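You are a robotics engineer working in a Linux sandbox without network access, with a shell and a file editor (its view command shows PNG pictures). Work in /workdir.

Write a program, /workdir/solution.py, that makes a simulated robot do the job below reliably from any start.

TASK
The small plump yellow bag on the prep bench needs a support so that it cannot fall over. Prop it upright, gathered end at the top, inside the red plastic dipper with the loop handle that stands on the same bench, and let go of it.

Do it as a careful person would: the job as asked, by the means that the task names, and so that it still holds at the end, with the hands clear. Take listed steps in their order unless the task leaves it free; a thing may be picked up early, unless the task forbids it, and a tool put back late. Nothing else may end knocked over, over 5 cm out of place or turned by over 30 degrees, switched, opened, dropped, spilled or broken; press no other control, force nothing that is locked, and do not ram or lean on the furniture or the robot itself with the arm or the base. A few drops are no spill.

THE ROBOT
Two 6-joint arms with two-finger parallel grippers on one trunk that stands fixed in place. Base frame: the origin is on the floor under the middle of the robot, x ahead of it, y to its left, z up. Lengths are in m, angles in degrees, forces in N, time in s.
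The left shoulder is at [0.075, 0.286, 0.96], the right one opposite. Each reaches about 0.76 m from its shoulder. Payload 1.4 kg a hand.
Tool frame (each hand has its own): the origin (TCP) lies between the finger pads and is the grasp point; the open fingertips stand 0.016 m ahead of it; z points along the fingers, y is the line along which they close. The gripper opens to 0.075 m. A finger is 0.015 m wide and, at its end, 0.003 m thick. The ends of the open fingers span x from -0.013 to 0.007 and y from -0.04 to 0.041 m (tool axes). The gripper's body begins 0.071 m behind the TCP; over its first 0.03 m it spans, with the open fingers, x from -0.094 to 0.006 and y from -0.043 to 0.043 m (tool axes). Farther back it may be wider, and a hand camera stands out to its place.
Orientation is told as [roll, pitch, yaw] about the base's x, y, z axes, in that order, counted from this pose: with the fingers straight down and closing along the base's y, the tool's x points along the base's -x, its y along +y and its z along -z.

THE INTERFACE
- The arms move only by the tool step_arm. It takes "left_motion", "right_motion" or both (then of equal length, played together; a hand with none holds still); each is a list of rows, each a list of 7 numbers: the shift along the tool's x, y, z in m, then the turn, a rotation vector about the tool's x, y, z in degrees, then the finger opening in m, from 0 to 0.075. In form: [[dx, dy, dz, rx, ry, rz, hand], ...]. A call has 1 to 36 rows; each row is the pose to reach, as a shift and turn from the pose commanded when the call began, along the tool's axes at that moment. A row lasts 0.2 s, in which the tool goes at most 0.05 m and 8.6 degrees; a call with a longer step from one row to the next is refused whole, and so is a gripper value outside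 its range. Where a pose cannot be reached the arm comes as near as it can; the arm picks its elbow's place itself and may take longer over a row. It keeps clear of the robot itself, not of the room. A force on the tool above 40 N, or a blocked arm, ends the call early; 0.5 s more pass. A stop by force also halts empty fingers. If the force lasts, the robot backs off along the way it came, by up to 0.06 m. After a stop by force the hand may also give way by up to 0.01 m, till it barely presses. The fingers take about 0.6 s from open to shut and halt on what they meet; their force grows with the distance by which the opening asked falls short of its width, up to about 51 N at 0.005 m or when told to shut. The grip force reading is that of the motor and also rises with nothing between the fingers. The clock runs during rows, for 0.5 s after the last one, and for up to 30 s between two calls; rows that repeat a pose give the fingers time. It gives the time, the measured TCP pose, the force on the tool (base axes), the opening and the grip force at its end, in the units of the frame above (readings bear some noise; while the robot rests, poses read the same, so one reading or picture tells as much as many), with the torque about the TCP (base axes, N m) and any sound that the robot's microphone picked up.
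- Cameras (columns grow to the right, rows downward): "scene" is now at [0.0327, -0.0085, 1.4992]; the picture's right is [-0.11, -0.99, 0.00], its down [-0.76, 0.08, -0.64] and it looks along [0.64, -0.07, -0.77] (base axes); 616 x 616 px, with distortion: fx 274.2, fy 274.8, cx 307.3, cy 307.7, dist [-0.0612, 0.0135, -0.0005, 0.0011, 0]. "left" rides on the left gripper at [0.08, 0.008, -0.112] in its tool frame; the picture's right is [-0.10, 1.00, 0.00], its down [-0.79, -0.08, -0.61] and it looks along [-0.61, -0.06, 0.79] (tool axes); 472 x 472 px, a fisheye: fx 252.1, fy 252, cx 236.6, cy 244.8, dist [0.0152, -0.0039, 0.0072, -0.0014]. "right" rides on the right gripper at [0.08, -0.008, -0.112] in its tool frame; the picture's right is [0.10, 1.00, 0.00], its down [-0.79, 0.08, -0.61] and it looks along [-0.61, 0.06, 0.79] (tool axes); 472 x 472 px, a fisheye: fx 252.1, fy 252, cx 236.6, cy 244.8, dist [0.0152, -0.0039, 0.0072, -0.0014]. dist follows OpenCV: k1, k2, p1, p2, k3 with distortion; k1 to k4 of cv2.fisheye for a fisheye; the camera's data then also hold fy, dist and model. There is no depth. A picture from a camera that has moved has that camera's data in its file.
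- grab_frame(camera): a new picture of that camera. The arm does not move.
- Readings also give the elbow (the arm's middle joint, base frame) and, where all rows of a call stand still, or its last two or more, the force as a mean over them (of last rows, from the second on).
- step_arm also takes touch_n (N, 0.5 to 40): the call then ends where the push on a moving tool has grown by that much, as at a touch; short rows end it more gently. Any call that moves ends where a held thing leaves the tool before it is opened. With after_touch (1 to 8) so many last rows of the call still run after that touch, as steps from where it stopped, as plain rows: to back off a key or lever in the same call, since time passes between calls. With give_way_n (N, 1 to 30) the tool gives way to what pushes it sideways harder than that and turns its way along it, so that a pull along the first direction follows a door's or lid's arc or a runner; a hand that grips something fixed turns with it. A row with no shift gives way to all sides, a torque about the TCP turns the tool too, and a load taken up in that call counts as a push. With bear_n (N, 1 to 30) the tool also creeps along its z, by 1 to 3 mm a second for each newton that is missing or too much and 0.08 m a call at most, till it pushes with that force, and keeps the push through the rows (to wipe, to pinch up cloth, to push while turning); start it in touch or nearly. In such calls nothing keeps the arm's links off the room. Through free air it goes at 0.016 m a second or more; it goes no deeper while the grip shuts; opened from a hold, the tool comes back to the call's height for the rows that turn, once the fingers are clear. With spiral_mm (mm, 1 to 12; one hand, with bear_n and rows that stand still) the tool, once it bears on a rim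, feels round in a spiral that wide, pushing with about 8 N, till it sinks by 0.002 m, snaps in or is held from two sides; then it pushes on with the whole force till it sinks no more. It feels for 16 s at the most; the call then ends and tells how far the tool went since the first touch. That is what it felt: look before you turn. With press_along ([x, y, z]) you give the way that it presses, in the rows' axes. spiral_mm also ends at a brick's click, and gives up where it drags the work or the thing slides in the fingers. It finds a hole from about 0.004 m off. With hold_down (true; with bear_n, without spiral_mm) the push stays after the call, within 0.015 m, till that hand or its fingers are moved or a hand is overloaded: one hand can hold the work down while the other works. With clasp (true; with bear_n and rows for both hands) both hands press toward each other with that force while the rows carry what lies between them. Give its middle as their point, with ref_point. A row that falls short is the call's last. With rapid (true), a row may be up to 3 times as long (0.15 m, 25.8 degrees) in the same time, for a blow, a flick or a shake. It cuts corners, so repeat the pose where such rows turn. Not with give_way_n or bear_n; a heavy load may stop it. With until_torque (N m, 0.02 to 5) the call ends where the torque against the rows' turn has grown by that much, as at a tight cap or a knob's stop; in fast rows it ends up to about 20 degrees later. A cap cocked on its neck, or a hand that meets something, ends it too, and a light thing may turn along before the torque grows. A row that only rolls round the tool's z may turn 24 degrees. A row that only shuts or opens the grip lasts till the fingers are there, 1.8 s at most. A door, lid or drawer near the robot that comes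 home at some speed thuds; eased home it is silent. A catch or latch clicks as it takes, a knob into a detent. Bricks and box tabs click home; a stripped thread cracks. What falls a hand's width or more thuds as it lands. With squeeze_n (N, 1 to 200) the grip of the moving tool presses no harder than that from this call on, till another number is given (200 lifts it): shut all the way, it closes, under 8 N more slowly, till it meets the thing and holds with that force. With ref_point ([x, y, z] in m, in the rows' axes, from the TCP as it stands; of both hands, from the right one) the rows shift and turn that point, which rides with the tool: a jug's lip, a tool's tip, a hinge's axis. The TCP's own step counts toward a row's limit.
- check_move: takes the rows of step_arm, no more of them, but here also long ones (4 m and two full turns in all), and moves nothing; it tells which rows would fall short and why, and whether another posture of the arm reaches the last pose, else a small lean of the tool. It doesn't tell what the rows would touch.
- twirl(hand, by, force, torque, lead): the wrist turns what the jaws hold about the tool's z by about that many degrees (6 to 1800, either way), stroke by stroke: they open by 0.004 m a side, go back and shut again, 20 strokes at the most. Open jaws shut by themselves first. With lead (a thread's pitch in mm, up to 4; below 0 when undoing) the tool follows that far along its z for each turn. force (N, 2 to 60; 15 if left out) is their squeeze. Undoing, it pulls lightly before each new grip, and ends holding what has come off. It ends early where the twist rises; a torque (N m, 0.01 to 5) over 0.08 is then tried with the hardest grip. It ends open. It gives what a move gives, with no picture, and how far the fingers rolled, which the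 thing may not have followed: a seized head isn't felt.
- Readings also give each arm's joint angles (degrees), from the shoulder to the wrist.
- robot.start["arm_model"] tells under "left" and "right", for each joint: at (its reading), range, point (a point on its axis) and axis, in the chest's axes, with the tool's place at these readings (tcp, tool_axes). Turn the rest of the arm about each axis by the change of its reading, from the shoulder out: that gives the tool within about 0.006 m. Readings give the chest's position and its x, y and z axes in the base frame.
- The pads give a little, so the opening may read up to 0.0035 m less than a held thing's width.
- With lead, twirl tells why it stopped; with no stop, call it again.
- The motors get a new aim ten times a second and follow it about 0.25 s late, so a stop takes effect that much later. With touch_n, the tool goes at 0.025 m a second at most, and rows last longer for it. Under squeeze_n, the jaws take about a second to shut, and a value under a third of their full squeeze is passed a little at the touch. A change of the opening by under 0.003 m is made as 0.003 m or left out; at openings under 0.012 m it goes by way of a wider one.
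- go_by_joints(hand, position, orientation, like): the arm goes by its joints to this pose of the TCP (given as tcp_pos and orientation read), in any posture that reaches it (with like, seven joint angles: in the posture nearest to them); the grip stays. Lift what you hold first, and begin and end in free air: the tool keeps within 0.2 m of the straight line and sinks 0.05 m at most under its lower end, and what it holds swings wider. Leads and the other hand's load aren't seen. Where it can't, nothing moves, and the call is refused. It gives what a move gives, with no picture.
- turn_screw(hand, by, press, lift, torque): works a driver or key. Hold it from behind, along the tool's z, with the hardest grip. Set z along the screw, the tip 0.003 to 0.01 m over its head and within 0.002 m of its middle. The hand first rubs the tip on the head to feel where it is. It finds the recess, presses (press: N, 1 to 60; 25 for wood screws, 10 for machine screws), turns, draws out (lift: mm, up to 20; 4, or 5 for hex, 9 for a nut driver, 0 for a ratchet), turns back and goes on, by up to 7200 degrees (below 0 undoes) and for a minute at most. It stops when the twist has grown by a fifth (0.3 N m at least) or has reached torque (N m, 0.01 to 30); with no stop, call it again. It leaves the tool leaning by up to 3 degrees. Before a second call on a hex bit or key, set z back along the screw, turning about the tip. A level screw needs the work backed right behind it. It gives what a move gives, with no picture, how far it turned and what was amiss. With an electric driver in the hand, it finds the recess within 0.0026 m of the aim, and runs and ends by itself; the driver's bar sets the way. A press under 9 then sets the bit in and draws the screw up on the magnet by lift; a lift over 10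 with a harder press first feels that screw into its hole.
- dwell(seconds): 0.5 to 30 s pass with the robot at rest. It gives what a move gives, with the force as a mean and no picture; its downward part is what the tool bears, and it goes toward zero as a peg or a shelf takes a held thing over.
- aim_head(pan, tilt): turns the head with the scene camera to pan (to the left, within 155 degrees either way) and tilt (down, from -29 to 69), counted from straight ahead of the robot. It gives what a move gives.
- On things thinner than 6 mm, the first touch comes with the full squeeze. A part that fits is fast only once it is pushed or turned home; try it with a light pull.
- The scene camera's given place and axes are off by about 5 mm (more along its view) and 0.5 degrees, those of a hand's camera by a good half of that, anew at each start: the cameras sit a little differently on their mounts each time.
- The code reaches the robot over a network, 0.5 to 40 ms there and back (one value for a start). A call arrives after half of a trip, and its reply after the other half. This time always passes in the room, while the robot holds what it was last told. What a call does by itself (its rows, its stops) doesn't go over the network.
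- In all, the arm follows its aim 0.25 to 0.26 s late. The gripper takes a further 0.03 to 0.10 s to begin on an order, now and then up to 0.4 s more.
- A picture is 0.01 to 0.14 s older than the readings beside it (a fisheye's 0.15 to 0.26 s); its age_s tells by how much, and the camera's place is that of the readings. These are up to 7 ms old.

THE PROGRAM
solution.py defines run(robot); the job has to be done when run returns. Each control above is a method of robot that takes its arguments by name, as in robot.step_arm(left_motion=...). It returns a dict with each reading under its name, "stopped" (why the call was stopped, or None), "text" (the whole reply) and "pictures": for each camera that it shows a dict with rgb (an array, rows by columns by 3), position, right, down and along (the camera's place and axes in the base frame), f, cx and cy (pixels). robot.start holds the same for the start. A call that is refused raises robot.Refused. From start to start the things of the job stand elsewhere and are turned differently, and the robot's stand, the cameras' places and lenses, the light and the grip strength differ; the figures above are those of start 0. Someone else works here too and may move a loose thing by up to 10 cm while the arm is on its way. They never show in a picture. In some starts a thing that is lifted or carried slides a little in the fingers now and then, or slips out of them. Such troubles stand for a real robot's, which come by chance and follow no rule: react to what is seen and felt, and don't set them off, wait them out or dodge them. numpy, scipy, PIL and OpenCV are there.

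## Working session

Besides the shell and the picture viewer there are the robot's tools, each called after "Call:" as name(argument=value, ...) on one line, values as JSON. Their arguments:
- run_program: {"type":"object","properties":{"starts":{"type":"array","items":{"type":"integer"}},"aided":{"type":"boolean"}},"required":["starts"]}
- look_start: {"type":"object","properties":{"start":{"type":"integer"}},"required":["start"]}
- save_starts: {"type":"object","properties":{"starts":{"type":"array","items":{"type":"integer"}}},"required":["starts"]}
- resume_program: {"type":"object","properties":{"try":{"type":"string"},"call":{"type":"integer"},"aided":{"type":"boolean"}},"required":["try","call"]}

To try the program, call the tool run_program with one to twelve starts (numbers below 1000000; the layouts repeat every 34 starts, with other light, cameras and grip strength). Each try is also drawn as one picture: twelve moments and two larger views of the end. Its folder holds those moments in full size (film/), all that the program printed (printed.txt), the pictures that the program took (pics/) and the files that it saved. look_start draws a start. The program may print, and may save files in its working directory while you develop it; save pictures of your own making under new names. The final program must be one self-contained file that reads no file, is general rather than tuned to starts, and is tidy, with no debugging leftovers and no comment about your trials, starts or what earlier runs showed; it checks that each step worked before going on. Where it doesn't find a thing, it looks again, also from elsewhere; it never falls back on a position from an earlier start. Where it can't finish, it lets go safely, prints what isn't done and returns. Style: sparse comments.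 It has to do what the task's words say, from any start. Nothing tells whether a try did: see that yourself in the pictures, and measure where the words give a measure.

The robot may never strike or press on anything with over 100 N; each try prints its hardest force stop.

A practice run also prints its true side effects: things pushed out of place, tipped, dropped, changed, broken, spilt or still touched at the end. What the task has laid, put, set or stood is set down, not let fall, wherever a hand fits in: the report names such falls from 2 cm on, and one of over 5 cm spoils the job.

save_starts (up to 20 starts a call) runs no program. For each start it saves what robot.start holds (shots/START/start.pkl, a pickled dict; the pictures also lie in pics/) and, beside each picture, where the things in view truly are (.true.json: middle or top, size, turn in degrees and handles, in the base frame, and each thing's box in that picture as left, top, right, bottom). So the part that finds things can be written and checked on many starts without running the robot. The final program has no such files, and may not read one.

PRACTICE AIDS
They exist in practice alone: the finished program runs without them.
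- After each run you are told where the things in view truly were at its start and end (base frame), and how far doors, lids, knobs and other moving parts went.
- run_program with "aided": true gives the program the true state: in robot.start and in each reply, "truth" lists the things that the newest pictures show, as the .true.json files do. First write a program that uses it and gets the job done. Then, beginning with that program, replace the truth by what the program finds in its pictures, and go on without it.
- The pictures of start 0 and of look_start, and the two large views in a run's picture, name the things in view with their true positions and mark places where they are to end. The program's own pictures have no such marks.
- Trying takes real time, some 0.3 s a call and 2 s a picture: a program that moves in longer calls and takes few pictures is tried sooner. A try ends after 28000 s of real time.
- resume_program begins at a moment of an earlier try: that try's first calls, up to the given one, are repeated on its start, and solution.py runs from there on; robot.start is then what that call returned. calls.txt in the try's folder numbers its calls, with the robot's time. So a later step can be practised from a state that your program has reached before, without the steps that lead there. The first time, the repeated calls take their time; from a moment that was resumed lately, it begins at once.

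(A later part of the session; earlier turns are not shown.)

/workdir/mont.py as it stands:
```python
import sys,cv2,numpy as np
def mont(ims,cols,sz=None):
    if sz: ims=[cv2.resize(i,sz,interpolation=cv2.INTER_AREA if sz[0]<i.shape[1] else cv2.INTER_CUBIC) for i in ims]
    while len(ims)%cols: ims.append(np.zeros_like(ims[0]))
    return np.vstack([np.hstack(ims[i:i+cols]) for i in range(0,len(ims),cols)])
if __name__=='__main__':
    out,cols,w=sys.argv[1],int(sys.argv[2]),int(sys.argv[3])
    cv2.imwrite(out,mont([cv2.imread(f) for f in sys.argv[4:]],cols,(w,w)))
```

View /workdir/v/m1.png

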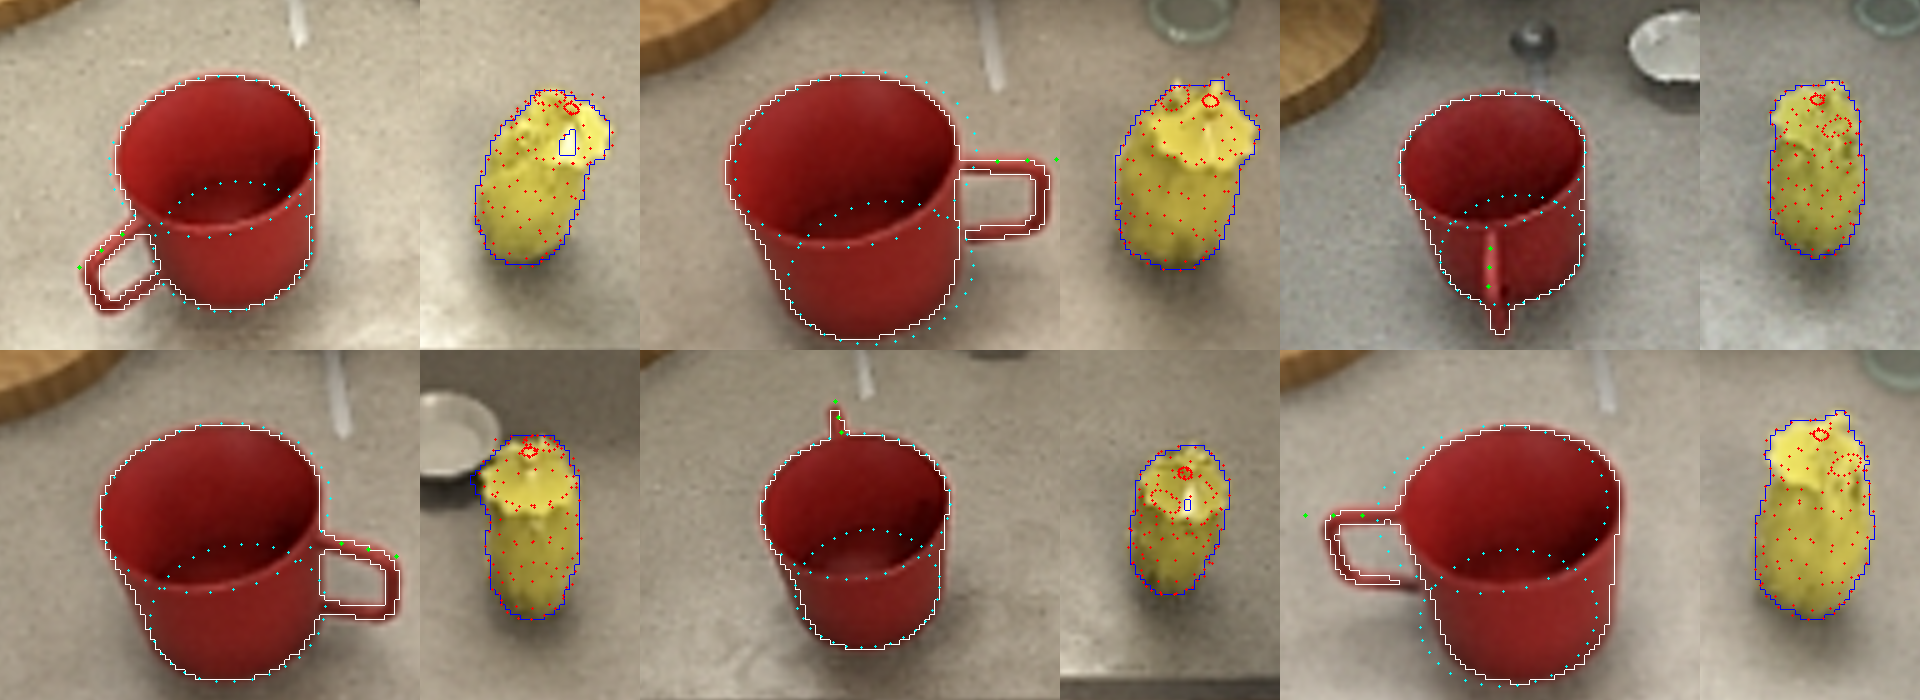

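```bash
cd /workdir && ls && cat main.py
```

```text
calls.py
cam.py
data.py
dbg.py
hull.py
l2.py
learn.py
learn2.py
learn3.py
lib.py
main.py
mont.py
off.py
pics
reach.py
runs
shots
solution.py
start0
t1.py
t2.py
t3.py
t4.py
t5.py
t6.py
t7.py
tab.py
v
vis.py
x1.py
x2.py
x3.py
"""Stand the yellow bag upright inside the red dipper."""
from collections import namedtuple

import cv2
import numpy as np
from scipy import ndimage
from scipy.optimize import least_squares
from scipy.spatial.transform import Rotation

UP = np.array([0.0, 0.0, 1.0])
FINGERS_DOWN = np.diag([-1.0, 1.0, -1.0])
OPEN = 0.075
SQUEEZE = 18
BENCH = 0.80
BAG_MID = 0.05          # a bag's pose is told at this height over its foot
DIPPER_HEIGHT = 0.09    # a dipper's pose is told at the middle of its rim
DIPPER_DEPTH = 0.086
FRICTION = np.radians([0.2, 0.55, 0.42, 0.33, 0.33, 0.2])   # how far each joint trails its aim

Pose = namedtuple('Pose', 'pos R')
Fit = namedtuple('Fit', 'pose cost share')
Grasp = namedtuple('Grasp', 'arm heading lean height')


class Trouble(Exception):
    """A step did not work; the job goes on from a new look at the bench."""


# ---------------------------------------------------------------- geometry

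def turn(vector):
    return cv2.Rodrigues(np.asarray(vector, float))[0]


def turn_vector(R):
    return Rotation.from_matrix(R).as_rotvec()


def yaw(degrees):
    return turn(UP * np.radians(degrees))


def unit(v):
    return v / np.linalg.norm(v)


def angle(a, b):
    return np.degrees(np.arccos(np.clip(unit(a) @ unit(b), -1, 1)))


def align(a, b):
    axis = np.cross(a, b)
    return turn(axis / (np.linalg.norm(axis) + 1e-12) * np.radians(angle(a, b)))


def bearing(v):
    return np.degrees(np.arctan2(v[1], v[0]))


def level(heading):
    return yaw(heading)[:, 0]


def apart(a, b):
    return np.hypot(*(a - b)[:2])


def tool_axes(heading, lean):
    """The fingers lean from straight down toward the heading and close level."""
    return yaw(heading) @ turn([0, -np.radians(lean), 0]) @ FINGERS_DOWN


def moved(pose, shift):
    return Pose(pose.pos + shift, pose.R)


def backed(pose, distance):
    return moved(pose, -distance * pose.R[:, 2])


def compose(frame, local):
    return Pose(frame.pos + frame.R @ local.pos, frame.R @ local.R)


def relative(frame, pose):
    return Pose(frame.R.T @ (pose.pos - frame.pos), frame.R.T @ pose.R)


def between(a, b, k):
    return Pose(a.pos + k * (b.pos - a.pos), a.R @ turn(k * turn_vector(a.R.T @ b.R)))


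def placed(points, pose):
    return np.asarray(points) @ pose.R.T + pose.pos


def circle(n):
    a = np.linspace(0, 2 * np.pi, n, endpoint=False)
    return np.c_[np.cos(a), np.sin(a)]


def ring(z, a, b, x=0.0, n=16):
    return np.c_[circle(n) * [a, b] + [x, 0], np.full(n, z)]


# Shapes are lists of convex parts. The bag: body, frill and knot; it is narrowest along its y.
BAG = [part - BAG_MID * UP for part in (
    np.vstack([ring(0, .0255, .020), ring(.014, .030, .0257), ring(.04, .034, .028),
               ring(.07, .033, .026), ring(.09, .0256, .0224), ring(.1085, .006, .010, -.010)]),
    np.vstack([ring(.102, .028, .028, .009), ring(.117, .004, .004, .009)]),
    np.vstack([ring(.1205, .002, .02, .009, 4), ring(.125, .005, .011, .009, 4), [[.009, 0, .113]]]))]
DIPPER = [np.vstack([ring(-DIPPER_HEIGHT, .05, .05, n=32), ring(0, .06, .06, n=32)])]
HANDLE = np.array([[.07, 0, -.008], [.085, 0, -.008], [.1, 0, -.008]])
FINGER = np.array([[.007, 0, .017], [-.013, 0, .017], [.007, .004, .017],
                   [.008, .03, -.071], [-.094, .03, -.071], [-.094, 0, -.071]])
FINGER_EDGES = (([-.0064, .0375, .012], [-.028, .0375, -.018], -1), ([.006, .0413, .012], [.006, .0445, -.006], 1))
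HAND_CAMERA = [.085, 0, -.118, .022]
HAND_BALLS = np.array([HAND_CAMERA, [.04, 0, -.14, .015], [0, 0, -.08, .01]] + [
    [0, side * y, z, .008] for side in (-1, 1) for y, z in ((.036, .01), (.044, -.03), (.056, -.07))])


def clearance(tool, dipper, balls=HAND_BALLS):
    p = placed(balls[:, :3], tool)
    solids = [(dipper.pos, 0.06)] + [(h, 0.012) for h in placed(HANDLE, dipper)]
    return min(np.min(np.hypot(np.maximum(0, np.hypot(*(p - c)[:, :2].T) - r),
                               np.maximum(0, p[:, 2] - dipper.pos[2])) - balls[:, 3]) for c, r in solids)


# ---------------------------------------------------------------- seeing

NORMALS = circle(48)


def disc(radius):
    return cv2.getStructuringElement(cv2.MORPH_ELLIPSE, (2 * radius + 1,) * 2)


def grown(mask, radius):
    return cv2.dilate(mask.astype(np.uint8), disc(radius)) > 0


def blobs(mask, gap, least):
    labels = ndimage.label(grown(mask, gap))[0] * mask
    sizes = np.bincount(labels.ravel())
    return [labels == i for i in np.argsort(-sizes)[:12] if i and sizes[i] >= least]


def centroid(mask):
    return np.array(ndimage.center_of_mass(mask))[::-1]


class View:
    """One picture with its camera, and its yellow and red pixels."""

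    def __init__(self, picture):
        self.rgb = np.ascontiguousarray(picture['rgb'])
        self.pos = np.array(picture['position'], float)
        self.R = Rotation.from_matrix(np.array([picture[k] for k in ('right', 'down', 'along')]).T).as_matrix()
        self.f = np.array([picture['f'], picture.get('fy', picture['f'])])
        self.c = np.array([picture['cx'], picture['cy']])
        self.dist = np.array(picture.get('dist', np.zeros(5)), float)
        self.fisheye = picture.get('model') == 'fisheye'
        self.hidden = np.ones(self.rgb.shape[:2], bool)
        self.hidden[3:-3, 3:-3] = False
        smooth = cv2.GaussianBlur(self.rgb.astype(np.float32), (0, 0), 0.7)
        high, low = smooth.max(2), smooth.min(2)
        grey = smooth[(high > 30) & (high < 240) & (high - low < 0.35 * high)]
        self.colour = smooth / np.median(grey / grey.mean(1, keepdims=True), 0)
        r, g, b = np.moveaxis(self.colour, 2, 0)
        self.yellow = np.minimum(r, g) - b - np.maximum(r - g, 2 * (g - r)) > 0.2 * (np.maximum(r, g) + 12)
        self.red = r - np.maximum(g, b) - np.abs(g - b) > 0.33 * (r + 15)

    def project(self, points):
        p = (np.asarray(points, float) - self.pos) @ self.R
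        k = self.dist
        if self.fisheye:
            r = np.hypot(p[..., 0], p[..., 1]) + 1e-12
            a = np.arctan2(r, p[..., 2])
            s = a * a
            xy = p[..., :2] * (a * (1 + s * (k[0] + s * (k[1] + s * (k[2] + s * k[3])))) / r)[..., None]
        else:
            x, y = p[..., 0] / p[..., 2], p[..., 1] / p[..., 2]
            s = x * x + y * y
            g = 1 + s * (k[0] + s * (k[1] + s * k[4]))
            xy = np.stack([x * g + 2 * k[2] * x * y + k[3] * (s + 2 * x * x),
                           y * g + 2 * k[3] * x * y + k[2] * (s + 2 * y * y)], -1)
        return xy * self.f + self.c

    def ray(self, pixel):
        K = np.array([[self.f[0], 0, self.c[0]], [0, self.f[1], self.c[1]], [0, 0, 1]])
        undistort = cv2.fisheye.undistortPoints if self.fisheye else cv2.undistortPoints
        return unit(self.R @ np.r_[undistort(np.array([[pixel]], float), K, self.dist).ravel(), 1])

    def at_height(self, pixel, z):
        d = self.ray(pixel)
        return self.pos + d * (z - self.pos[2]) / min(d[2], -1e-3)

    def sample(self, image, points):
        u = self.project(points)
        return ndimage.map_coordinates(image.astype(np.float32), [u[..., 1], u[..., 0]], order=1)

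    def silhouette(self, shape, pose):
        mask = np.zeros(self.rgb.shape[:2], np.uint8)
        for part in shape:
            pixels = np.clip(self.project(placed(part, pose)), -2000, 2000).round().astype(np.int32)
            cv2.fillConvexPoly(mask, cv2.convexHull(pixels), 1)
        return mask > 0

    def outline(self, mask, hidden=False, n=100):
        contours = cv2.findContours(mask.astype(np.uint8), cv2.RETR_EXTERNAL, cv2.CHAIN_APPROX_NONE)[0]
        points = np.vstack([np.zeros((0, 1, 2), int), *contours])[:, 0]
        points = points[~(self.hidden | hidden)[points[:, 1], points[:, 0]]]
        return points[np.linspace(0, len(points) - 1, min(n, len(points))).astype(int)].astype(float)

    def fit(self, shape, points, guess, shift, swing, loss='cauchy'):
        """The pose whose silhouette runs through the points; shift and swing are the guess's likely errors."""
        if len(points) < 15:
            return Fit(guess, np.inf, 0.0)
        scale = np.r_[np.broadcast_to(shift, 3), np.radians(np.broadcast_to(swing, 3))]
        along = points @ NORMALS.T
        grain = 1.5 if self.fisheye else 0.8

        def pose(x):
            return Pose(guess.pos + x[:3] * scale[:3], turn(x[3:] * scale[3:]) @ guess.R)

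        def misses(x):
            p = pose(x)
            gaps = [(along - (self.project(placed(part, p)) @ NORMALS.T).max(0)).max(1) for part in shape]
            return np.r_[(np.min(gaps, 0) + 0.5) / grain, x]

        result = least_squares(misses, np.zeros(6), loss=loss, max_nfev=25, ftol=1e-4)
        return Fit(pose(result.x), result.cost, np.mean(np.abs(result.fun[:-6]) < 2))


def mount_error(view, tool):
    """How far a hand camera sits from its given place (tool axes), from the open fingers' edges."""
    image = cv2.GaussianBlur(np.minimum(view.rgb.max(2), 130).astype(np.float32), (0, 0), 1)
    best = np.zeros(3)
    for step in (0.0012, 0.0003):
        offsets = best + step * np.mgrid[-5:6, -5:6, -5:6].reshape(3, -1).T
        contrast = 0
        for a, b, outward in FINGER_EDGES:
            for side in (-1, 1):
                edge = np.linspace(a, b, 12) * [1, side, 1] - offsets[:, None]
                across = np.array([0, side * outward * 0.0009, 0])
                contrast += (view.sample(image, placed(edge + across, tool))
                             - view.sample(image, placed(edge - across, tool))).mean(1) / 4
        best = offsets[np.argmax(contrast)]
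    return best if contrast.max() > 10 else np.zeros(3)


def over_bench(pos):
    return 0.4 < pos[0] < 0.95 and abs(pos[1]) < 0.6


def find_dipper(view):
    """The dipper in a scene picture; its x points along the handle."""
    best = None
    for blob in blobs(view.red, 1, 200):
        middle = view.at_height(centroid(blob), BENCH + 0.05)
        guess = Pose(np.r_[middle[:2], BENCH + DIPPER_HEIGHT], np.eye(3))
        if not over_bench(middle):
            continue
        fit = view.fit(DIPPER, view.outline(blob, grown(view.yellow, 3)), guess, [.03, .03, .003], 0.5, 'soft_l1')
        inside = view.silhouette(DIPPER, fit.pose)
        overlap = (inside & (blob | view.yellow)).sum() / (inside | blob).sum()
        if overlap > 0.7 and (best is None or overlap > best[0]):
            best = overlap, fit.pose.pos, grown(inside, 1)
    if best is None:
        return None
    _, pos, inside = best
    evidence = view.red * (3.0 - 2 * inside)
    poses = [Pose(pos, yaw(a)) for a in range(0, 360, 5)]
    scores = [view.sample(evidence, placed(HANDLE, p)).sum() for p in poses]
    return poses[np.argmax(ndimage.gaussian_filter1d(scores, 2, mode='wrap'))]


def find_bag(view, dipper):
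    """The bag in a scene picture."""
    best = None
    for blob in blobs(view.yellow, 1, 60):
        middle = view.at_height(centroid(blob), BENCH + 0.06)
        if not over_bench(middle):
            continue
        points = view.outline(blob)
        for a in range(0, 360, 90):
            fit = view.fit(BAG, points, Pose(np.r_[middle[:2], BENCH + BAG_MID], yaw(a)), [.03, .03, .002], [1, 1, 45])
            inside = view.silhouette(BAG, fit.pose)
            overlap = (inside & blob).sum() / (inside | blob).sum()
            if overlap > 0.55 and (best is None or overlap > best[0]):
                best = overlap, fit.pose


def bag_outline(view, guess, hidden=False):
    """The bag's outline in a hand picture, and the guess shifted onto it."""
    expected = view.silhouette(BAG, guess) & ~view.hidden & ~np.asarray(hidden)
    found = blobs(view.yellow, 2, max(200, 0.25 * expected.sum()))
    if not found or not expected.any():
        raise Trouble('the hand camera does not see the bag')
    blob = min(found, key=lambda b: np.linalg.norm(centroid(b) - centroid(expected)) / np.sqrt(b.sum()))
    blob = cv2.morphologyEx(blob.astype(np.uint8), cv2.MORPH_CLOSE, disc(4)) > 0
    swing = align(view.ray(centroid(expected)), view.ray(centroid(blob)))
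    return view.outline(blob, hidden), Pose(view.pos + swing @ (guess.pos - view.pos), guess.R)


def sight_bag(view, guess, swing=(4, 4, 8)):
    points, guess = bag_outline(view, guess)
    rough = view.fit(BAG, points, guess, 0.03, swing, 'soft_l1').pose
    fit = view.fit(BAG, points, Pose(rough.pos, guess.R), 0.02, swing)
    if fit.share < 0.5:
        raise Trouble('the bag does not look as expected')
    return fit.pose


def yaw_costs(view, guess, yaws):
    points, guess = bag_outline(view, guess)
    pos = view.fit(BAG, points, guess, 0.03, [4, 4, 1], 'soft_l1').pose.pos
    return np.array([view.fit(BAG, points, Pose(pos, yaw(a)), 0.03, [4, 4, 0.1]).cost for a in yaws])


def sight_dipper(view, guess):
    near = grown(view.silhouette(DIPPER, guess), 60)
    found = blobs(view.red, 1, 150)
    if not found:
        raise Trouble('the hand camera does not see the dipper')
    red = sum((b for b in found if b.sum() > 0.15 * found[0].sum() and (b & near).any()), found[0])
    red = cv2.morphologyEx(red.astype(np.uint8), cv2.MORPH_OPEN, disc(3)) > 0
    points = view.outline(red, grown(view.yellow, 6), 150)
    middle = view.pos + view.ray(centroid(red)) * np.linalg.norm(guess.pos - 0.04 * UP - view.pos)
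    fits = []
    for pos in (guess.pos, middle + 0.04 * UP):
        rough = view.fit(DIPPER, points, Pose(pos, guess.R), 0.03, [3, 3, 0.1], 'soft_l1').pose
        fits.append(view.fit(DIPPER, points, rough, 0.02, [3, 3, 0.1]))
    fit = min(fits, key=lambda f: f.cost)
    if fit.share < 0.5:
        raise Trouble('the dipper does not look as expected')
    return fit.pose


def near_wall(view, dipper):
    """The pixels where the dipper's wall hides what is inside it."""
    return grown(view.silhouette(DIPPER, dipper) & ~view.silhouette([DIPPER[0][32:]], dipper), 5 if view.fisheye else 1)


# ---------------------------------------------------------------- moving

class Kinematics:
    def __init__(self, model, start):
        chest = Pose(np.array(start['chest position'], float), np.array(start['chest axes'], float).T)
        self.joints = [i for i, (low, high) in enumerate(model['range']) if high > low]
        self.at = np.radians(model['at'])[self.joints]
        self.range = np.radians(model['range'])[self.joints]
        self.points = placed(model['point'], chest)[self.joints]
        self.axes = np.array([unit(chest.R @ model['axis'][i]) for i in self.joints])
        axes = Rotation.from_matrix(np.array(model['tool_axes']).T).as_matrix()
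        self.tool = compose(chest, Pose(np.array(model['tcp'], float), axes))

    def forward(self, q):
        frame, axes, points = Pose(np.zeros(3), np.eye(3)), [], []
        for axis, point, change in zip(self.axes, self.points, q - self.at):
< truncated lines 395-456 >
..., leaning a little further if the arm would else be stretched."""
        for extra in range(0, 13, 2):
            leaned = Pose(pose.pos, pose.R @ turn([0, -np.radians(extra), 0]))
            if self.reaches(leaned, spare=7):
                return leaned
        raise Trouble('out of reach')

    def send(self, rows, **options):
        rows = [[float(x) for x in (*row, self.grip)] for row in rows]
        reply = self.job.note(self.job.robot.step_arm(**{self.side + '_motion': rows}, **options))
        if reply['stopped']:
            self.lag = np.zeros(6)
            raise Trouble(f'the {self.side} arm was stopped: {reply["stopped"]}')

    def move(self, goal, step=0.028):
        """Go straight to the goal, each joint aimed ahead by its friction."""
        start, q, lag = self.pose, self.q, self.lag
        n = int(max(1, np.ceil(np.linalg.norm(goal.pos - start.pos) / step),
                    np.ceil(np.degrees(np.linalg.norm(turn_vector(start.R.T @ goal.R))) / 5)))
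        first, origin, rows = q, self.kin.forward(q + lag)[0], []
        for k in range(1, min(n, 36) + 1):
            ahead = self.kin.inverse(between(start, goal, k / n), q)
            if ahead is None:
                raise Trouble('out of reach')
            lag, q = np.clip(lag + 6 * (ahead - q), -FRICTION, FRICTION), ahead
            aim = relative(origin, self.kin.forward(q + lag)[0])
            rows.append([*aim.pos, *np.degrees(turn_vector(aim.R))])
        self.send(rows)
        reached = self.q
        self.lag = np.where(np.abs(reached - first) > np.radians(0.2), lag,
                            np.clip(lag + q - reached, -FRICTION, FRICTION))
        if n > 36:
            self.move(goal, step)

    def fingers(self, opening, rows=5, **options):
        self.grip = opening
        self.send([[0] * 6] * rows, **options)

    def look(self):
        view, tool = self.job.look(self.side), self.pose
        view.pos = view.pos + tool.R @ self.mount
        view.hidden[int(view.c[1] + 0.27 * view.f[1]):] = True
        view.hidden |= grown(view.rgb.max(2) < 6, 4)
        fingers = [(FINGER + [0, self.read('opening') / 2, 0]) * [1, side, 1] for side in (-1, 1)]
        view.hidden |= grown(view.silhouette(fingers, tool), 4)
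        return view


# ---------------------------------------------------------------- planning

def grip_height(lean):
    """The lowest hold that keeps the fingers off the rim when the bag stands in the dipper."""
    return max(0.066, DIPPER_DEPTH + 0.014 - 0.04 / np.tan(np.radians(lean + 4)))


def grasp_pose(bag, grasp):
    axis = bag.R[:, 2]
    return Pose(bag.pos + (grasp.height - BAG_MID) * axis, align(UP, axis) @ tool_axes(grasp.heading, grasp.lean))


def askew(bag, heading):
    """Degrees between the fingers' closing line and the bag's narrow side."""
    return abs((heading - bearing(bag.R[:, 0]) + 90) % 180 - 90)


def standing(pos, R, base=BENCH):
    return Pose(np.r_[pos[:2], base + BAG_MID], R)


def heading_into(dipper, grasp):
    """A heading at which this grasp can lower the bag into the dipper, or None."""
    bag = standing(dipper.pos, np.eye(3), dipper.pos[2] - DIPPER_DEPTH)
    for off in (0, 12, -12, 24, -24, 36, -36):
        heading = grasp.arm.outward(dipper.pos) + off
        tool = grasp_pose(bag, grasp._replace(heading=heading))
        if (clearance(tool, dipper, np.array([HAND_CAMERA])) > 0.012
                and grasp.arm.reaches(tool, moved(tool, 0.11 * UP))):
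            return heading
    return None


def grasps(arm, bag, dipper, leans, height):
    """Ways to take the standing bag with their costs, the easiest first."""
    found = []
    for lean in leans:
        for off in range(-60, 61, 5):
            grasp = Grasp(arm, arm.outward(bag.pos) + off, lean, height(lean))
            tool = grasp_pose(bag, grasp)
            room = min(clearance(backed(tool, d), dipper) for d in (0, 0.04))
            cost = max(0, askew(bag, grasp.heading) - 15) + 0.2 * abs(off) + 0.7 * (lean - 45) + 2000 * max(0, 0.03 - room)
            if room > 0.005:
                found.append((cost, grasp, tool))
    for cost, grasp, tool in sorted(found, key=lambda f: f[0]):
        if arm.reaches(tool, moved(tool, 0.03 * UP), backed(tool, 0.1), spare=15):
            yield cost, grasp


def direct_grasp(arms, bag, dipper):
    """The easiest grasp that also reaches into the dipper, with its cost."""
    best = np.inf, None
    for arm in arms:
        leans = [lean for lean in (45, 50, 55, 60)
                 if heading_into(dipper, Grasp(arm, 0, lean, grip_height(lean))) is not None]
        option = next(grasps(arm, bag, dipper, leans, grip_height), best)
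        best = min(best, option, key=lambda o: o[0])
    return best


def bare_spots(view, dipper, bag):
    """Places well inside the bench's edges where nothing stands."""
    clear = grown(view.silhouette(BAG, bag), 6)
    grid = np.array([[x, y, BENCH] for x in np.arange(0.5, 0.71, 0.025) for y in np.arange(-0.35, 0.36, 0.03)])
    smooth = cv2.GaussianBlur(np.log(view.colour + 10), (0, 0), 1)
    edges = np.hypot(cv2.Sobel(smooth, -1, 1, 0), cv2.Sobel(smooth, -1, 0, 1)).max(2) / 8
    busy = (edges > 0.05) & ~clear
    around = np.vstack([ring(0, r, r, n=48) for r in np.arange(0.01, 0.066, 0.005)])
    ball = np.array([[0, 0, 0, 0.035]])
    return [p for p in grid if view.sample(busy, p + around).mean() < 0.01
            and clearance(Pose(p, np.eye(3)), dipper, ball) > 0.05]


def way_point(arms, grasp, bag, dipper, spots):
    """Where and at which heading to stand the bag so that the next grasp can finish the job."""
    placer = min(arms, key=lambda arm: apart(arm.base, dipper.pos))
    for spot in sorted(spots, key=lambda p: apart(p, bag.pos) + 4 * max(0, apart(p, placer.base) - 0.58)):
        wanted = placer.outward(spot)
        for heading in sorted(grasp.arm.outward(spot) + np.arange(-50, 51, 10), key=lambda h: abs(h - wanted)):
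            there = standing(spot, yaw(heading - grasp.heading) @ bag.R)
            tool = grasp_pose(there, grasp._replace(heading=heading))
            if (askew(there, wanted) < 40 and clearance(tool, dipper) > 0.03
                    and grasp.arm.reaches(tool, moved(tool, 0.04 * UP), spare=15)
                    and direct_grasp([placer], there, dipper)[0] < 25):
                return spot, heading
    return None


# ---------------------------------------------------------------- the job

class Job:
    def __init__(self, robot):
        self.robot = robot
        self.state = dict(robot.start)
        self.arms = [Arm(self, side) for side in ('left', 'right')]

    def note(self, reply):
        self.state.update(reply)
        return reply

    def look(self, camera):
        return View(self.robot.grab_frame(camera=camera)['pictures'][camera])

    def park(self, arm):
        if np.linalg.norm(arm.pose.pos - arm.home.pos) < 0.03:
            return
        if arm.pose.pos[2] < 0.98:
            back = backed(arm.pose, 0.07)
            arm.move(arm.within_reach(moved(back, max(0, 1.0 - back.pos[2]) * UP)))
        arm.move(arm.home)

    def survey(self):
        for pan, tilt in ((0, 50), (20, 55), (-20, 55), (0, 38)):
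            if np.abs(np.array(self.state['head pan, tilt']) - [pan, tilt]).max() > 2:
                self.note(self.robot.aim_head(pan=pan, tilt=tilt))
            view = self.look('scene')
            dipper = find_dipper(view)
            bag = dipper and find_bag(view, dipper)
            if bag:
                return view, bag, dipper
        raise Trouble('the bag is not found' if dipper else 'the dipper is not found')

    def study(self, arm, bag, dipper):
        """Look at the standing bag from two sides to learn how it is turned."""
        yaws = np.arange(0, 360, 15)
        costs, seen = 0, bag
        outward = arm.outward(bag.pos)
        for off in (0, -30 * np.sign(arm.base[1] - bag.pos[1])):
            arm.move(arm.within_reach(Pose(seen.pos + 0.1 * UP - 0.1 * level(outward + off), tool_axes(outward + off, 52))))
            view = arm.look()
            costs = costs + yaw_costs(view, seen, yaws)
            seen = sight_bag(view, Pose(seen.pos, yaw(yaws[np.argmin(costs)])))
            if apart(seen.pos, bag.pos) > 0.04:
                raise Trouble('the bag has been moved')
        return Pose(bag.pos, yaw(bearing(seen.R[:, 0]))), seen

    def take(self, grasp, seen):
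        """Close in on the bag by the hand camera, grip it and lift it a little."""
        arm = grasp.arm
        seen = Pose(seen.pos, yaw(bearing(seen.R[:, 0])))
        start = backed(grasp_pose(seen, grasp), 0.11)
        arm.move(arm.within_reach(moved(start, 0.015 * UP)))
        slack = 0.04
        for back, tolerance in ((0.075, 0.006), (0.045, 0.0025), (0.02, 0.003), (0, 0.003)):
            for _ in range(4):
                last, seen = seen, sight_bag(arm.look(), seen)
                if apart(seen.pos, last.pos) > slack:
                    raise Trouble('the bag has been moved')
                slack = 0.02
                if back > 0.04:
                    axes = arm.within_reach(grasp_pose(seen, grasp)).R
                goal = backed(Pose(grasp_pose(seen, grasp).pos, axes), back)
                if np.linalg.norm(relative(arm.pose, goal).pos * [0.6, 1, 0.6]) < tolerance:
                    break
                arm.move(goal, 0.01)
        arm.held = relative(arm.pose, seen)
        arm.fingers(0.0, 8, squeeze_n=SQUEEZE)
        self.check_hold(arm)
        foot = arm.pose.pos[2]
        arm.move(arm.within_reach(moved(arm.pose, 0.025 * UP)), 0.008)
        self.check_hold(arm)
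        return foot

    def check_hold(self, arm, view=None, hidden=False):
        """Make sure that the bag is in the fingers, and note how it sits there."""
        if arm.read('opening') < 0.02:
            raise Trouble('the bag is not in the fingers')
        view = view or arm.look()
        guess = compose(arm.pose, arm.held)
        points, shifted = bag_outline(view, guess, hidden)
        fit = view.fit(BAG, points, guess, 0.003, 2.5)
        slid = view.fit(BAG, points, view.fit(BAG, points, shifted, 0.015, 15, 'soft_l1').pose, 0.015, 10)
        if slid.cost < fit.cost - 8:
            fit = slid
        if fit.share < 0.4 or np.linalg.norm(fit.pose.pos - arm.pose.pos) > 0.08:
            raise Trouble('the bag is not seen in the fingers')
        arm.held = relative(arm.pose, fit.pose)

    def holding(self, arm, foot, up, R):
        """The tool's pose, near the axes R, that stands the held bag along up on foot."""
        R = align(R @ arm.held.R[:, 2], up) @ R
        R = arm.within_reach(Pose(foot + BAG_MID * up - R @ arm.held.pos, R)).R
        return Pose(foot + R @ (BAG_MID * arm.held.R[:, 2] - arm.held.pos), R)

    def touch_down(self, arm, most):
        """Lower the bag in short steps till the arm no longer follows."""
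        start = arm.pose
        owed = 0.0
        while owed < 0.005 and start.pos[2] - arm.pose.pos[2] < most:
            before = arm.pose.pos[2]
            arm.move(Pose(np.r_[start.pos[:2], before - 0.004], start.R))
            sunk = before - arm.pose.pos[2]
            owed = 0.0 if sunk > 0.003 else owed + 0.004 - sunk
        return owed >= 0.005

    def let_go(self, arm):
        arm.held = None
        arm.fingers(min(OPEN, float(arm.read('opening')) + 0.018))
        arm.move(arm.within_reach(moved(backed(arm.pose, 0.04), 0.025 * UP)), 0.01)
        arm.fingers(OPEN, 2)

    def put_on_bench(self, grasp, spot, heading, level_z):
        arm = grasp.arm
        R = yaw(heading - bearing(arm.pose.R[:, 2])) @ arm.pose.R
        foot = compose(arm.pose, arm.held)
        shift = spot - (foot.pos - BAG_MID * foot.R[:, 2])
        arm.move(arm.within_reach(Pose(np.r_[(arm.pose.pos + shift)[:2], level_z + 0.03], R)), 0.02)
        self.check_hold(arm)
        arm.move(Pose(np.r_[arm.pose.pos[:2], level_z + 0.012], arm.pose.R), 0.006)
        self.touch_down(arm, 0.04)
        self.let_go(arm)

    def put_in_dipper(self, grasp, dipper, level_z):
        arm = grasp.arm
        heading = heading_into(dipper, grasp)
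        high = level_z + DIPPER_HEIGHT + 0.025
        arm.move(arm.within_reach(moved(arm.pose, (high - arm.pose.pos[2]) * UP - 0.015 * level(arm.outward(arm.pose.pos)))), 0.015)
        self.check_hold(arm)
        R = yaw(heading - bearing(arm.pose.R[:, 2])) @ arm.pose.R
        arm.move(arm.within_reach(Pose(np.r_[dipper.pos[:2], high] - 0.02 * level(heading), R)), 0.02)
        seen = moved(dipper, (level_z - BENCH - grasp.height) * UP)
        for height, tolerance in ((DIPPER_DEPTH + 0.018, 0.005), (0.05, 0.004), (0.012, 0.004)):
            for _ in range(4):
                view = arm.look()
                seen = sight_dipper(view, seen)
                self.check_hold(arm, view, near_wall(view, seen) if height < DIPPER_DEPTH else False)
                up = seen.R[:, 2]
                goal = self.holding(arm, seen.pos + (height - DIPPER_DEPTH) * up + 0.004 * level(heading), up, R)
                if np.linalg.norm(goal.pos - arm.pose.pos) < tolerance:
                    break
                arm.move(goal, 0.012)
        self.touch_down(arm, 0.025)
        self.let_go(arm)

    def round(self):
        view, bag, dipper = self.survey()
        arm = min(self.arms, key=lambda arm: apart(arm.base, bag.pos))
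        bag, seen = self.study(arm, bag, dipper)
        cost, grasp = direct_grasp(self.arms, bag, dipper)
        stop = None
        if cost > 40:
            for _, first in grasps(arm, bag, dipper, (50, 58, 66), lambda lean: 0.066):
                stop = way_point(self.arms, first, bag, dipper, bare_spots(view, dipper, bag))
                if stop:
                    grasp = first
                break
        if grasp is None:
            raise Trouble('no hand can take the bag')
        print('plan', grasp.arm.side, np.round(grasp[1:], 3), round(askew(bag, grasp.heading)), round(min(cost, 999)), stop)
        if grasp.arm is not arm:
            self.park(arm)
            arm, seen = grasp.arm, moved(bag, 0.015 * UP)
        level_z = self.take(grasp, seen)
        if stop:
            self.put_on_bench(grasp, *stop, level_z)
        else:
            self.put_in_dipper(grasp, dipper, level_z)
        return not stop

    def work(self):
        for arm in self.arms:
            self.park(arm)
            arm.mount = mount_error(arm.look(), arm.pose)
        for _ in range(4):
            done = False
            try:
                done = self.round()
            except Trouble as trouble:
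                print(self.state['t'], trouble)
                done = any(arm.held for arm in self.arms)
            for arm in self.arms:
                if arm.grip < OPEN:
                    self.let_go(arm)
                self.park(arm)
            if done:
                return


def run(robot):
    Job(robot).work()
```

```bash
cd /workdir && cat dbg.py off.py t6.py t7.py; ls runs; nproc
```

```text
import pickle, traceback
class Spy:
    def __init__(self, robot):
        self._r = robot; self.calls = []; self.notes = []
    def __getattr__(self, k):
        v = getattr(self._r, k)
        if k in ('start', 'Refused') or not callable(v): return v
        def f(**kw):
            r = v(**kw); self.calls.append((k, kw, dict(r))); return r
        return f
    def save(self):
        pickle.dump([('start', {}, dict(self._r.start))] + self.calls, open('calls.pkl', 'wb'))
        pickle.dump(self.notes, open('notes.pkl', 'wb'))
_run = run
def _plain(x):
    if isinstance(x, Arm): return x.side
    if isinstance(x, (View, Job)): return None
    if isinstance(x, np.ndarray) and x.size > 50: return None
    if isinstance(x, (tuple, list)): return [_plain(y) for y in x]
    return None if callable(x) else x
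def run(robot):
    spy = Spy(robot)
    def wrap(owner, name):
        fn = owner[name] if isinstance(owner, dict) else getattr(owner, name)
        def g(*a, **k):
            n0 = len(spy.calls)
            try: out = fn(*a, **k)
            except Exception as e:
                spy.notes.append((name, n0, len(spy.calls), _plain(a), 'EXC ' + str(e), None)); raise
            spy.notes.append((name, n0, len(spy.calls), _plain(a), _plain(out), _plain(a[1].held) if name == 'check_hold' else None)); return out
        if isinstance(owner, dict): owner[name] = g
        else: setattr(owner, name, g)
    for n in ('sight_bag', 'sight_dipper', 'find_bag', 'find_dipper', 'mount_error'): wrap(globals(), n)
    for n in ('check_hold', 'touch_down', 'take', 'let_go'): wrap(Job, n)
    wrap(Arm, 'move')
    try: _run(spy)
    finally:
        spy.grab_frame(camera='scene'); spy.save()
import pickle,glob,sys,time
from main import *
from mont import mont
def calls(run):
    C=pickle.load(open(f'runs/{run}/calls.pkl','rb')); st={}; out=[]
    for k,kw,r in C:
        st={**st,**r,'pictures':r.get('pictures',{})}; out.append((k,kw,st))
    return out
def notes(run): return pickle.load(open(f'runs/{run}/notes.pkl','rb'))
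def pics(C,cam=None): return [(i,c,p,r) for i,(k,kw,r) in enumerate(C) for c,p in r['pictures'].items() if cam in (None,c) and i]
def label(p,t):
    im=p['rgb'][::-1,::-1,::-1].copy() if p['model']=='fisheye' else p['rgb'][150:450,150:450,::-1].copy()
    im=cv2.resize(im,(472,472)); cv2.putText(im,str(t),(10,30),0,0.9,(0,255,255),2); return im
def tool(r,s): return Pose(np.array(r[s+'_tcp_pos']),Rotation.from_euler('xyz', r[s+'_orientation'], degrees=True).as_matrix() @ FINGERS_DOWN)
def truth(r): return {t['name']:t for t in r.get('truth',[])}
class Fake:
    def __init__(s,start): s.start=start
from off import *
for f in sorted(glob.glob('runs/003*/log.pkl')):
    c,p,s=pickle.load(open(f,'rb'))[0]; T=truth(s); v=View(p); t0=time.time()
    d=find_dipper(v); b=find_bag(v,d); tb=T['mung bean packet']; td=[t for _,_,s2 in pickle.load(open(f,'rb')) for t in s2['truth'] if t['name']=='dipper'][0]
    job=Job(Fake(pickle.load(open('shots/'+f.split('start')[1].split('/')[0]+'/start.pkl','rb'))))
    b=Pose(b.pos,yaw(tb['yaw'])); t1=time.time()
    cost,g=direct_grasp(job.arms,b,d); t2=time.time()
    sp=bare_spots(v,d,b)
    c1,g1=next(grasps(job.arms[1],b,d,(50,58,66),lambda l:.066)); w=way_point(job.arms,g1,b,d,sp)
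    print(f[5:16],((b.pos-tb['centre'])*1000).round()[:2],((d.pos-td.get('top',td.get('centre')))*1000).round()[:2],round((bearing(d.R[:,0])-td['yaw']+180)%360-180),'|',round(min(cost,999)),g and (g.arm.side,round(g.heading),g.lean,round(askew(b,g.heading))),'|',round(c1),g1.lean,len(sp),w and (w[0].round(3)[:2],round(w[1])),np.round([t1-t0,t2-t1,time.time()-t2],1))
from off import *
ims=[]
for f in sorted(glob.glob('runs/003*/log.pkl')):
    L=pickle.load(open(f,'rb')); c,p,s=L[0]; v=View(p)
    td=[t for _,_,s2 in L for t in s2['truth'] if t['name']=='dipper'][0]
    d=find_dipper(v); b=find_bag(v,d); u=v.project(d.pos).astype(int)
    im=v.rgb[:,:,::-1].copy(); K=5
    im=cv2.resize(im,None,fx=K,fy=K,interpolation=cv2.INTER_CUBIC)
    for m,col in ((v.red,(255,255,255)),(v.yellow,(255,0,0))):
        cv2.drawContours(im,cv2.findContours(cv2.resize(m.astype(np.uint8),None,fx=K,fy=K,interpolation=0),1,1)[0],-1,col,1)
    for q in v.project(placed(HANDLE,Pose(d.pos,yaw(td['yaw'])))): cv2.circle(im,((q+.5)*K).astype(int),2,(0,255,0),-1)
    for q in v.project(placed(DIPPER[0],d)): cv2.circle(im,((q+.5)*K).astype(int),1,(255,255,0),-1)
    for q in v.project(placed(np.vstack(BAG),b)): cv2.circle(im,((q+.5)*K).astype(int),1,(0,0,255),-1)
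    w=v.project(b.pos).astype(int)
    ims.append(np.hstack([im[(u[1]-30)*K:(u[1]+40)*K,(u[0]-42)*K:(u[0]+42)*K],im[(w[1]-35)*K:(w[1]+35)*K,(w[0]-22)*K:(w[0]+22)*K]]))
cv2.imwrite('v/m1.png',mont(ims[:6],3))
002_start3
003_start0
003_start1
003_start10
003_start11
003_start12
003_start14
003_start17
003_start2
003_start5
003_start7
004_start0
004_start12
2
```

```bash
cd /workdir && sed -n 318,400p main.py; cat mont.py; python t7.py
```

```text
    pos = view.fit(BAG, points, guess, 0.03, [4, 4, 1], 'soft_l1').pose.pos
    return np.array([view.fit(BAG, points, Pose(pos, yaw(a)), 0.03, [4, 4, 0.1]).cost for a in yaws])


def sight_dipper(view, guess):
    near = grown(view.silhouette(DIPPER, guess), 60)
    found = blobs(view.red, 1, 150)
    if not found:
        raise Trouble('the hand camera does not see the dipper')
    red = sum((b for b in found if b.sum() > 0.15 * found[0].sum() and (b & near).any()), found[0])
    red = cv2.morphologyEx(red.astype(np.uint8), cv2.MORPH_OPEN, disc(3)) > 0
    points = view.outline(red, grown(view.yellow, 6), 150)
    middle = view.pos + view.ray(centroid(red)) * np.linalg.norm(guess.pos - 0.04 * UP - view.pos)
    fits = []
    for pos in (guess.pos, middle + 0.04 * UP):
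        rough = view.fit(DIPPER, points, Pose(pos, guess.R), 0.03, [3, 3, 0.1], 'soft_l1').pose
        fits.append(view.fit(DIPPER, points, rough, 0.02, [3, 3, 0.1]))
    fit = min(fits, key=lambda f: f.cost)
    if fit.share < 0.5:
        raise Trouble('the dipper does not look as expected')
    return fit.pose


def near_wall(view, dipper):
    """The pixels where the dipper's wall hides what is inside it."""
    return grown(view.silhouette(DIPPER, dipper) & ~view.silhouette([DIPPER[0][32:]], dipper), 5 if view.fisheye else 1)


# ---------------------------------------------------------------- moving

class Kinematics:
    def __init__(self, model, start):
        chest = Pose(np.array(start['chest position'], float), np.array(start['chest axes'], float).T)
        self.joints = [i for i, (low, high) in enumerate(model['range']) if high > low]
        self.at = np.radians(model['at'])[self.joints]
        self.range = np.radians(model['range'])[self.joints]
        self.points = placed(model['point'], chest)[self.joints]
        self.axes = np.array([unit(chest.R @ model['axis'][i]) for i in self.joints])
        axes = Rotation.from_matrix(np.array(model['tool_axes']).T).as_matrix()
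        self.tool = compose(chest, Pose(np.array(model['tcp'], float), axes))

    def forward(self, q):
        frame, axes, points = Pose(np.zeros(3), np.eye(3)), [], []
        for axis, point, change in zip(self.axes, self.points, q - self.at):
            axes.append(frame.R @ axis)
            points.append(placed(point, frame))
            R = turn(axis * change)
            frame = compose(frame, Pose(point - R @ point, R))
        return compose(frame, self.tool), np.array(axes), np.array(points)

    def inverse(self, goal, q):
        last = np.inf
        for i in range(40):
            pose, axes, points = self.forward(q)
            error = np.r_[goal.pos - pose.pos, 0.2 * cv2.Rodrigues(goal.R @ pose.R.T)[0].ravel()]
            size = np.linalg.norm(error)
            if size < 1e-4:
                return q
            if i > 10 and size > 0.97 * last:
                break
            last = size
            J = np.vstack([np.cross(axes, pose.pos - points).T, 0.2 * axes.T])
            step = J.T @ np.linalg.solve(J @ J.T + 5e-5 * np.eye(6), error)
            q = np.clip(q + step * min(1, 0.4 / np.abs(step).max()), *self.range.T)
        return None


class Arm:
    def __init__(self, job, side):
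        self.job, self.side = job, side
        self.kin = Kinematics(job.state['arm_model'][side], job.state)
        self.base = self.kin.points[0]
        self.home = Pose(np.array([0.33, np.sign(self.base[1]) * 0.43, 1.04]), tool_axes(0, 10))
        self.grip = OPEN
        self.lag = np.zeros(6)
        self.mount = np.zeros(3)
        self.held = None

    def read(self, name):
        return np.array(self.job.state[f'{self.side}_{name}'], float)

    @property
    def pose(self):
import sys,cv2,numpy as np
def mont(ims,cols,sz=None):
    if sz: ims=[cv2.resize(i,sz,interpolation=cv2.INTER_AREA if sz[0]<i.shape[1] else cv2.INTER_CUBIC) for i in ims]
    while len(ims)%cols: ims.append(np.zeros_like(ims[0]))
    return np.vstack([np.hstack(ims[i:i+cols]) for i in range(0,len(ims),cols)])
if __name__=='__main__':
    out,cols,w=sys.argv[1],int(sys.argv[2]),int(sys.argv[3])
    cv2.imwrite(out,mont([cv2.imread(f) for f in sys.argv[4:]],cols,(w,w)))
```

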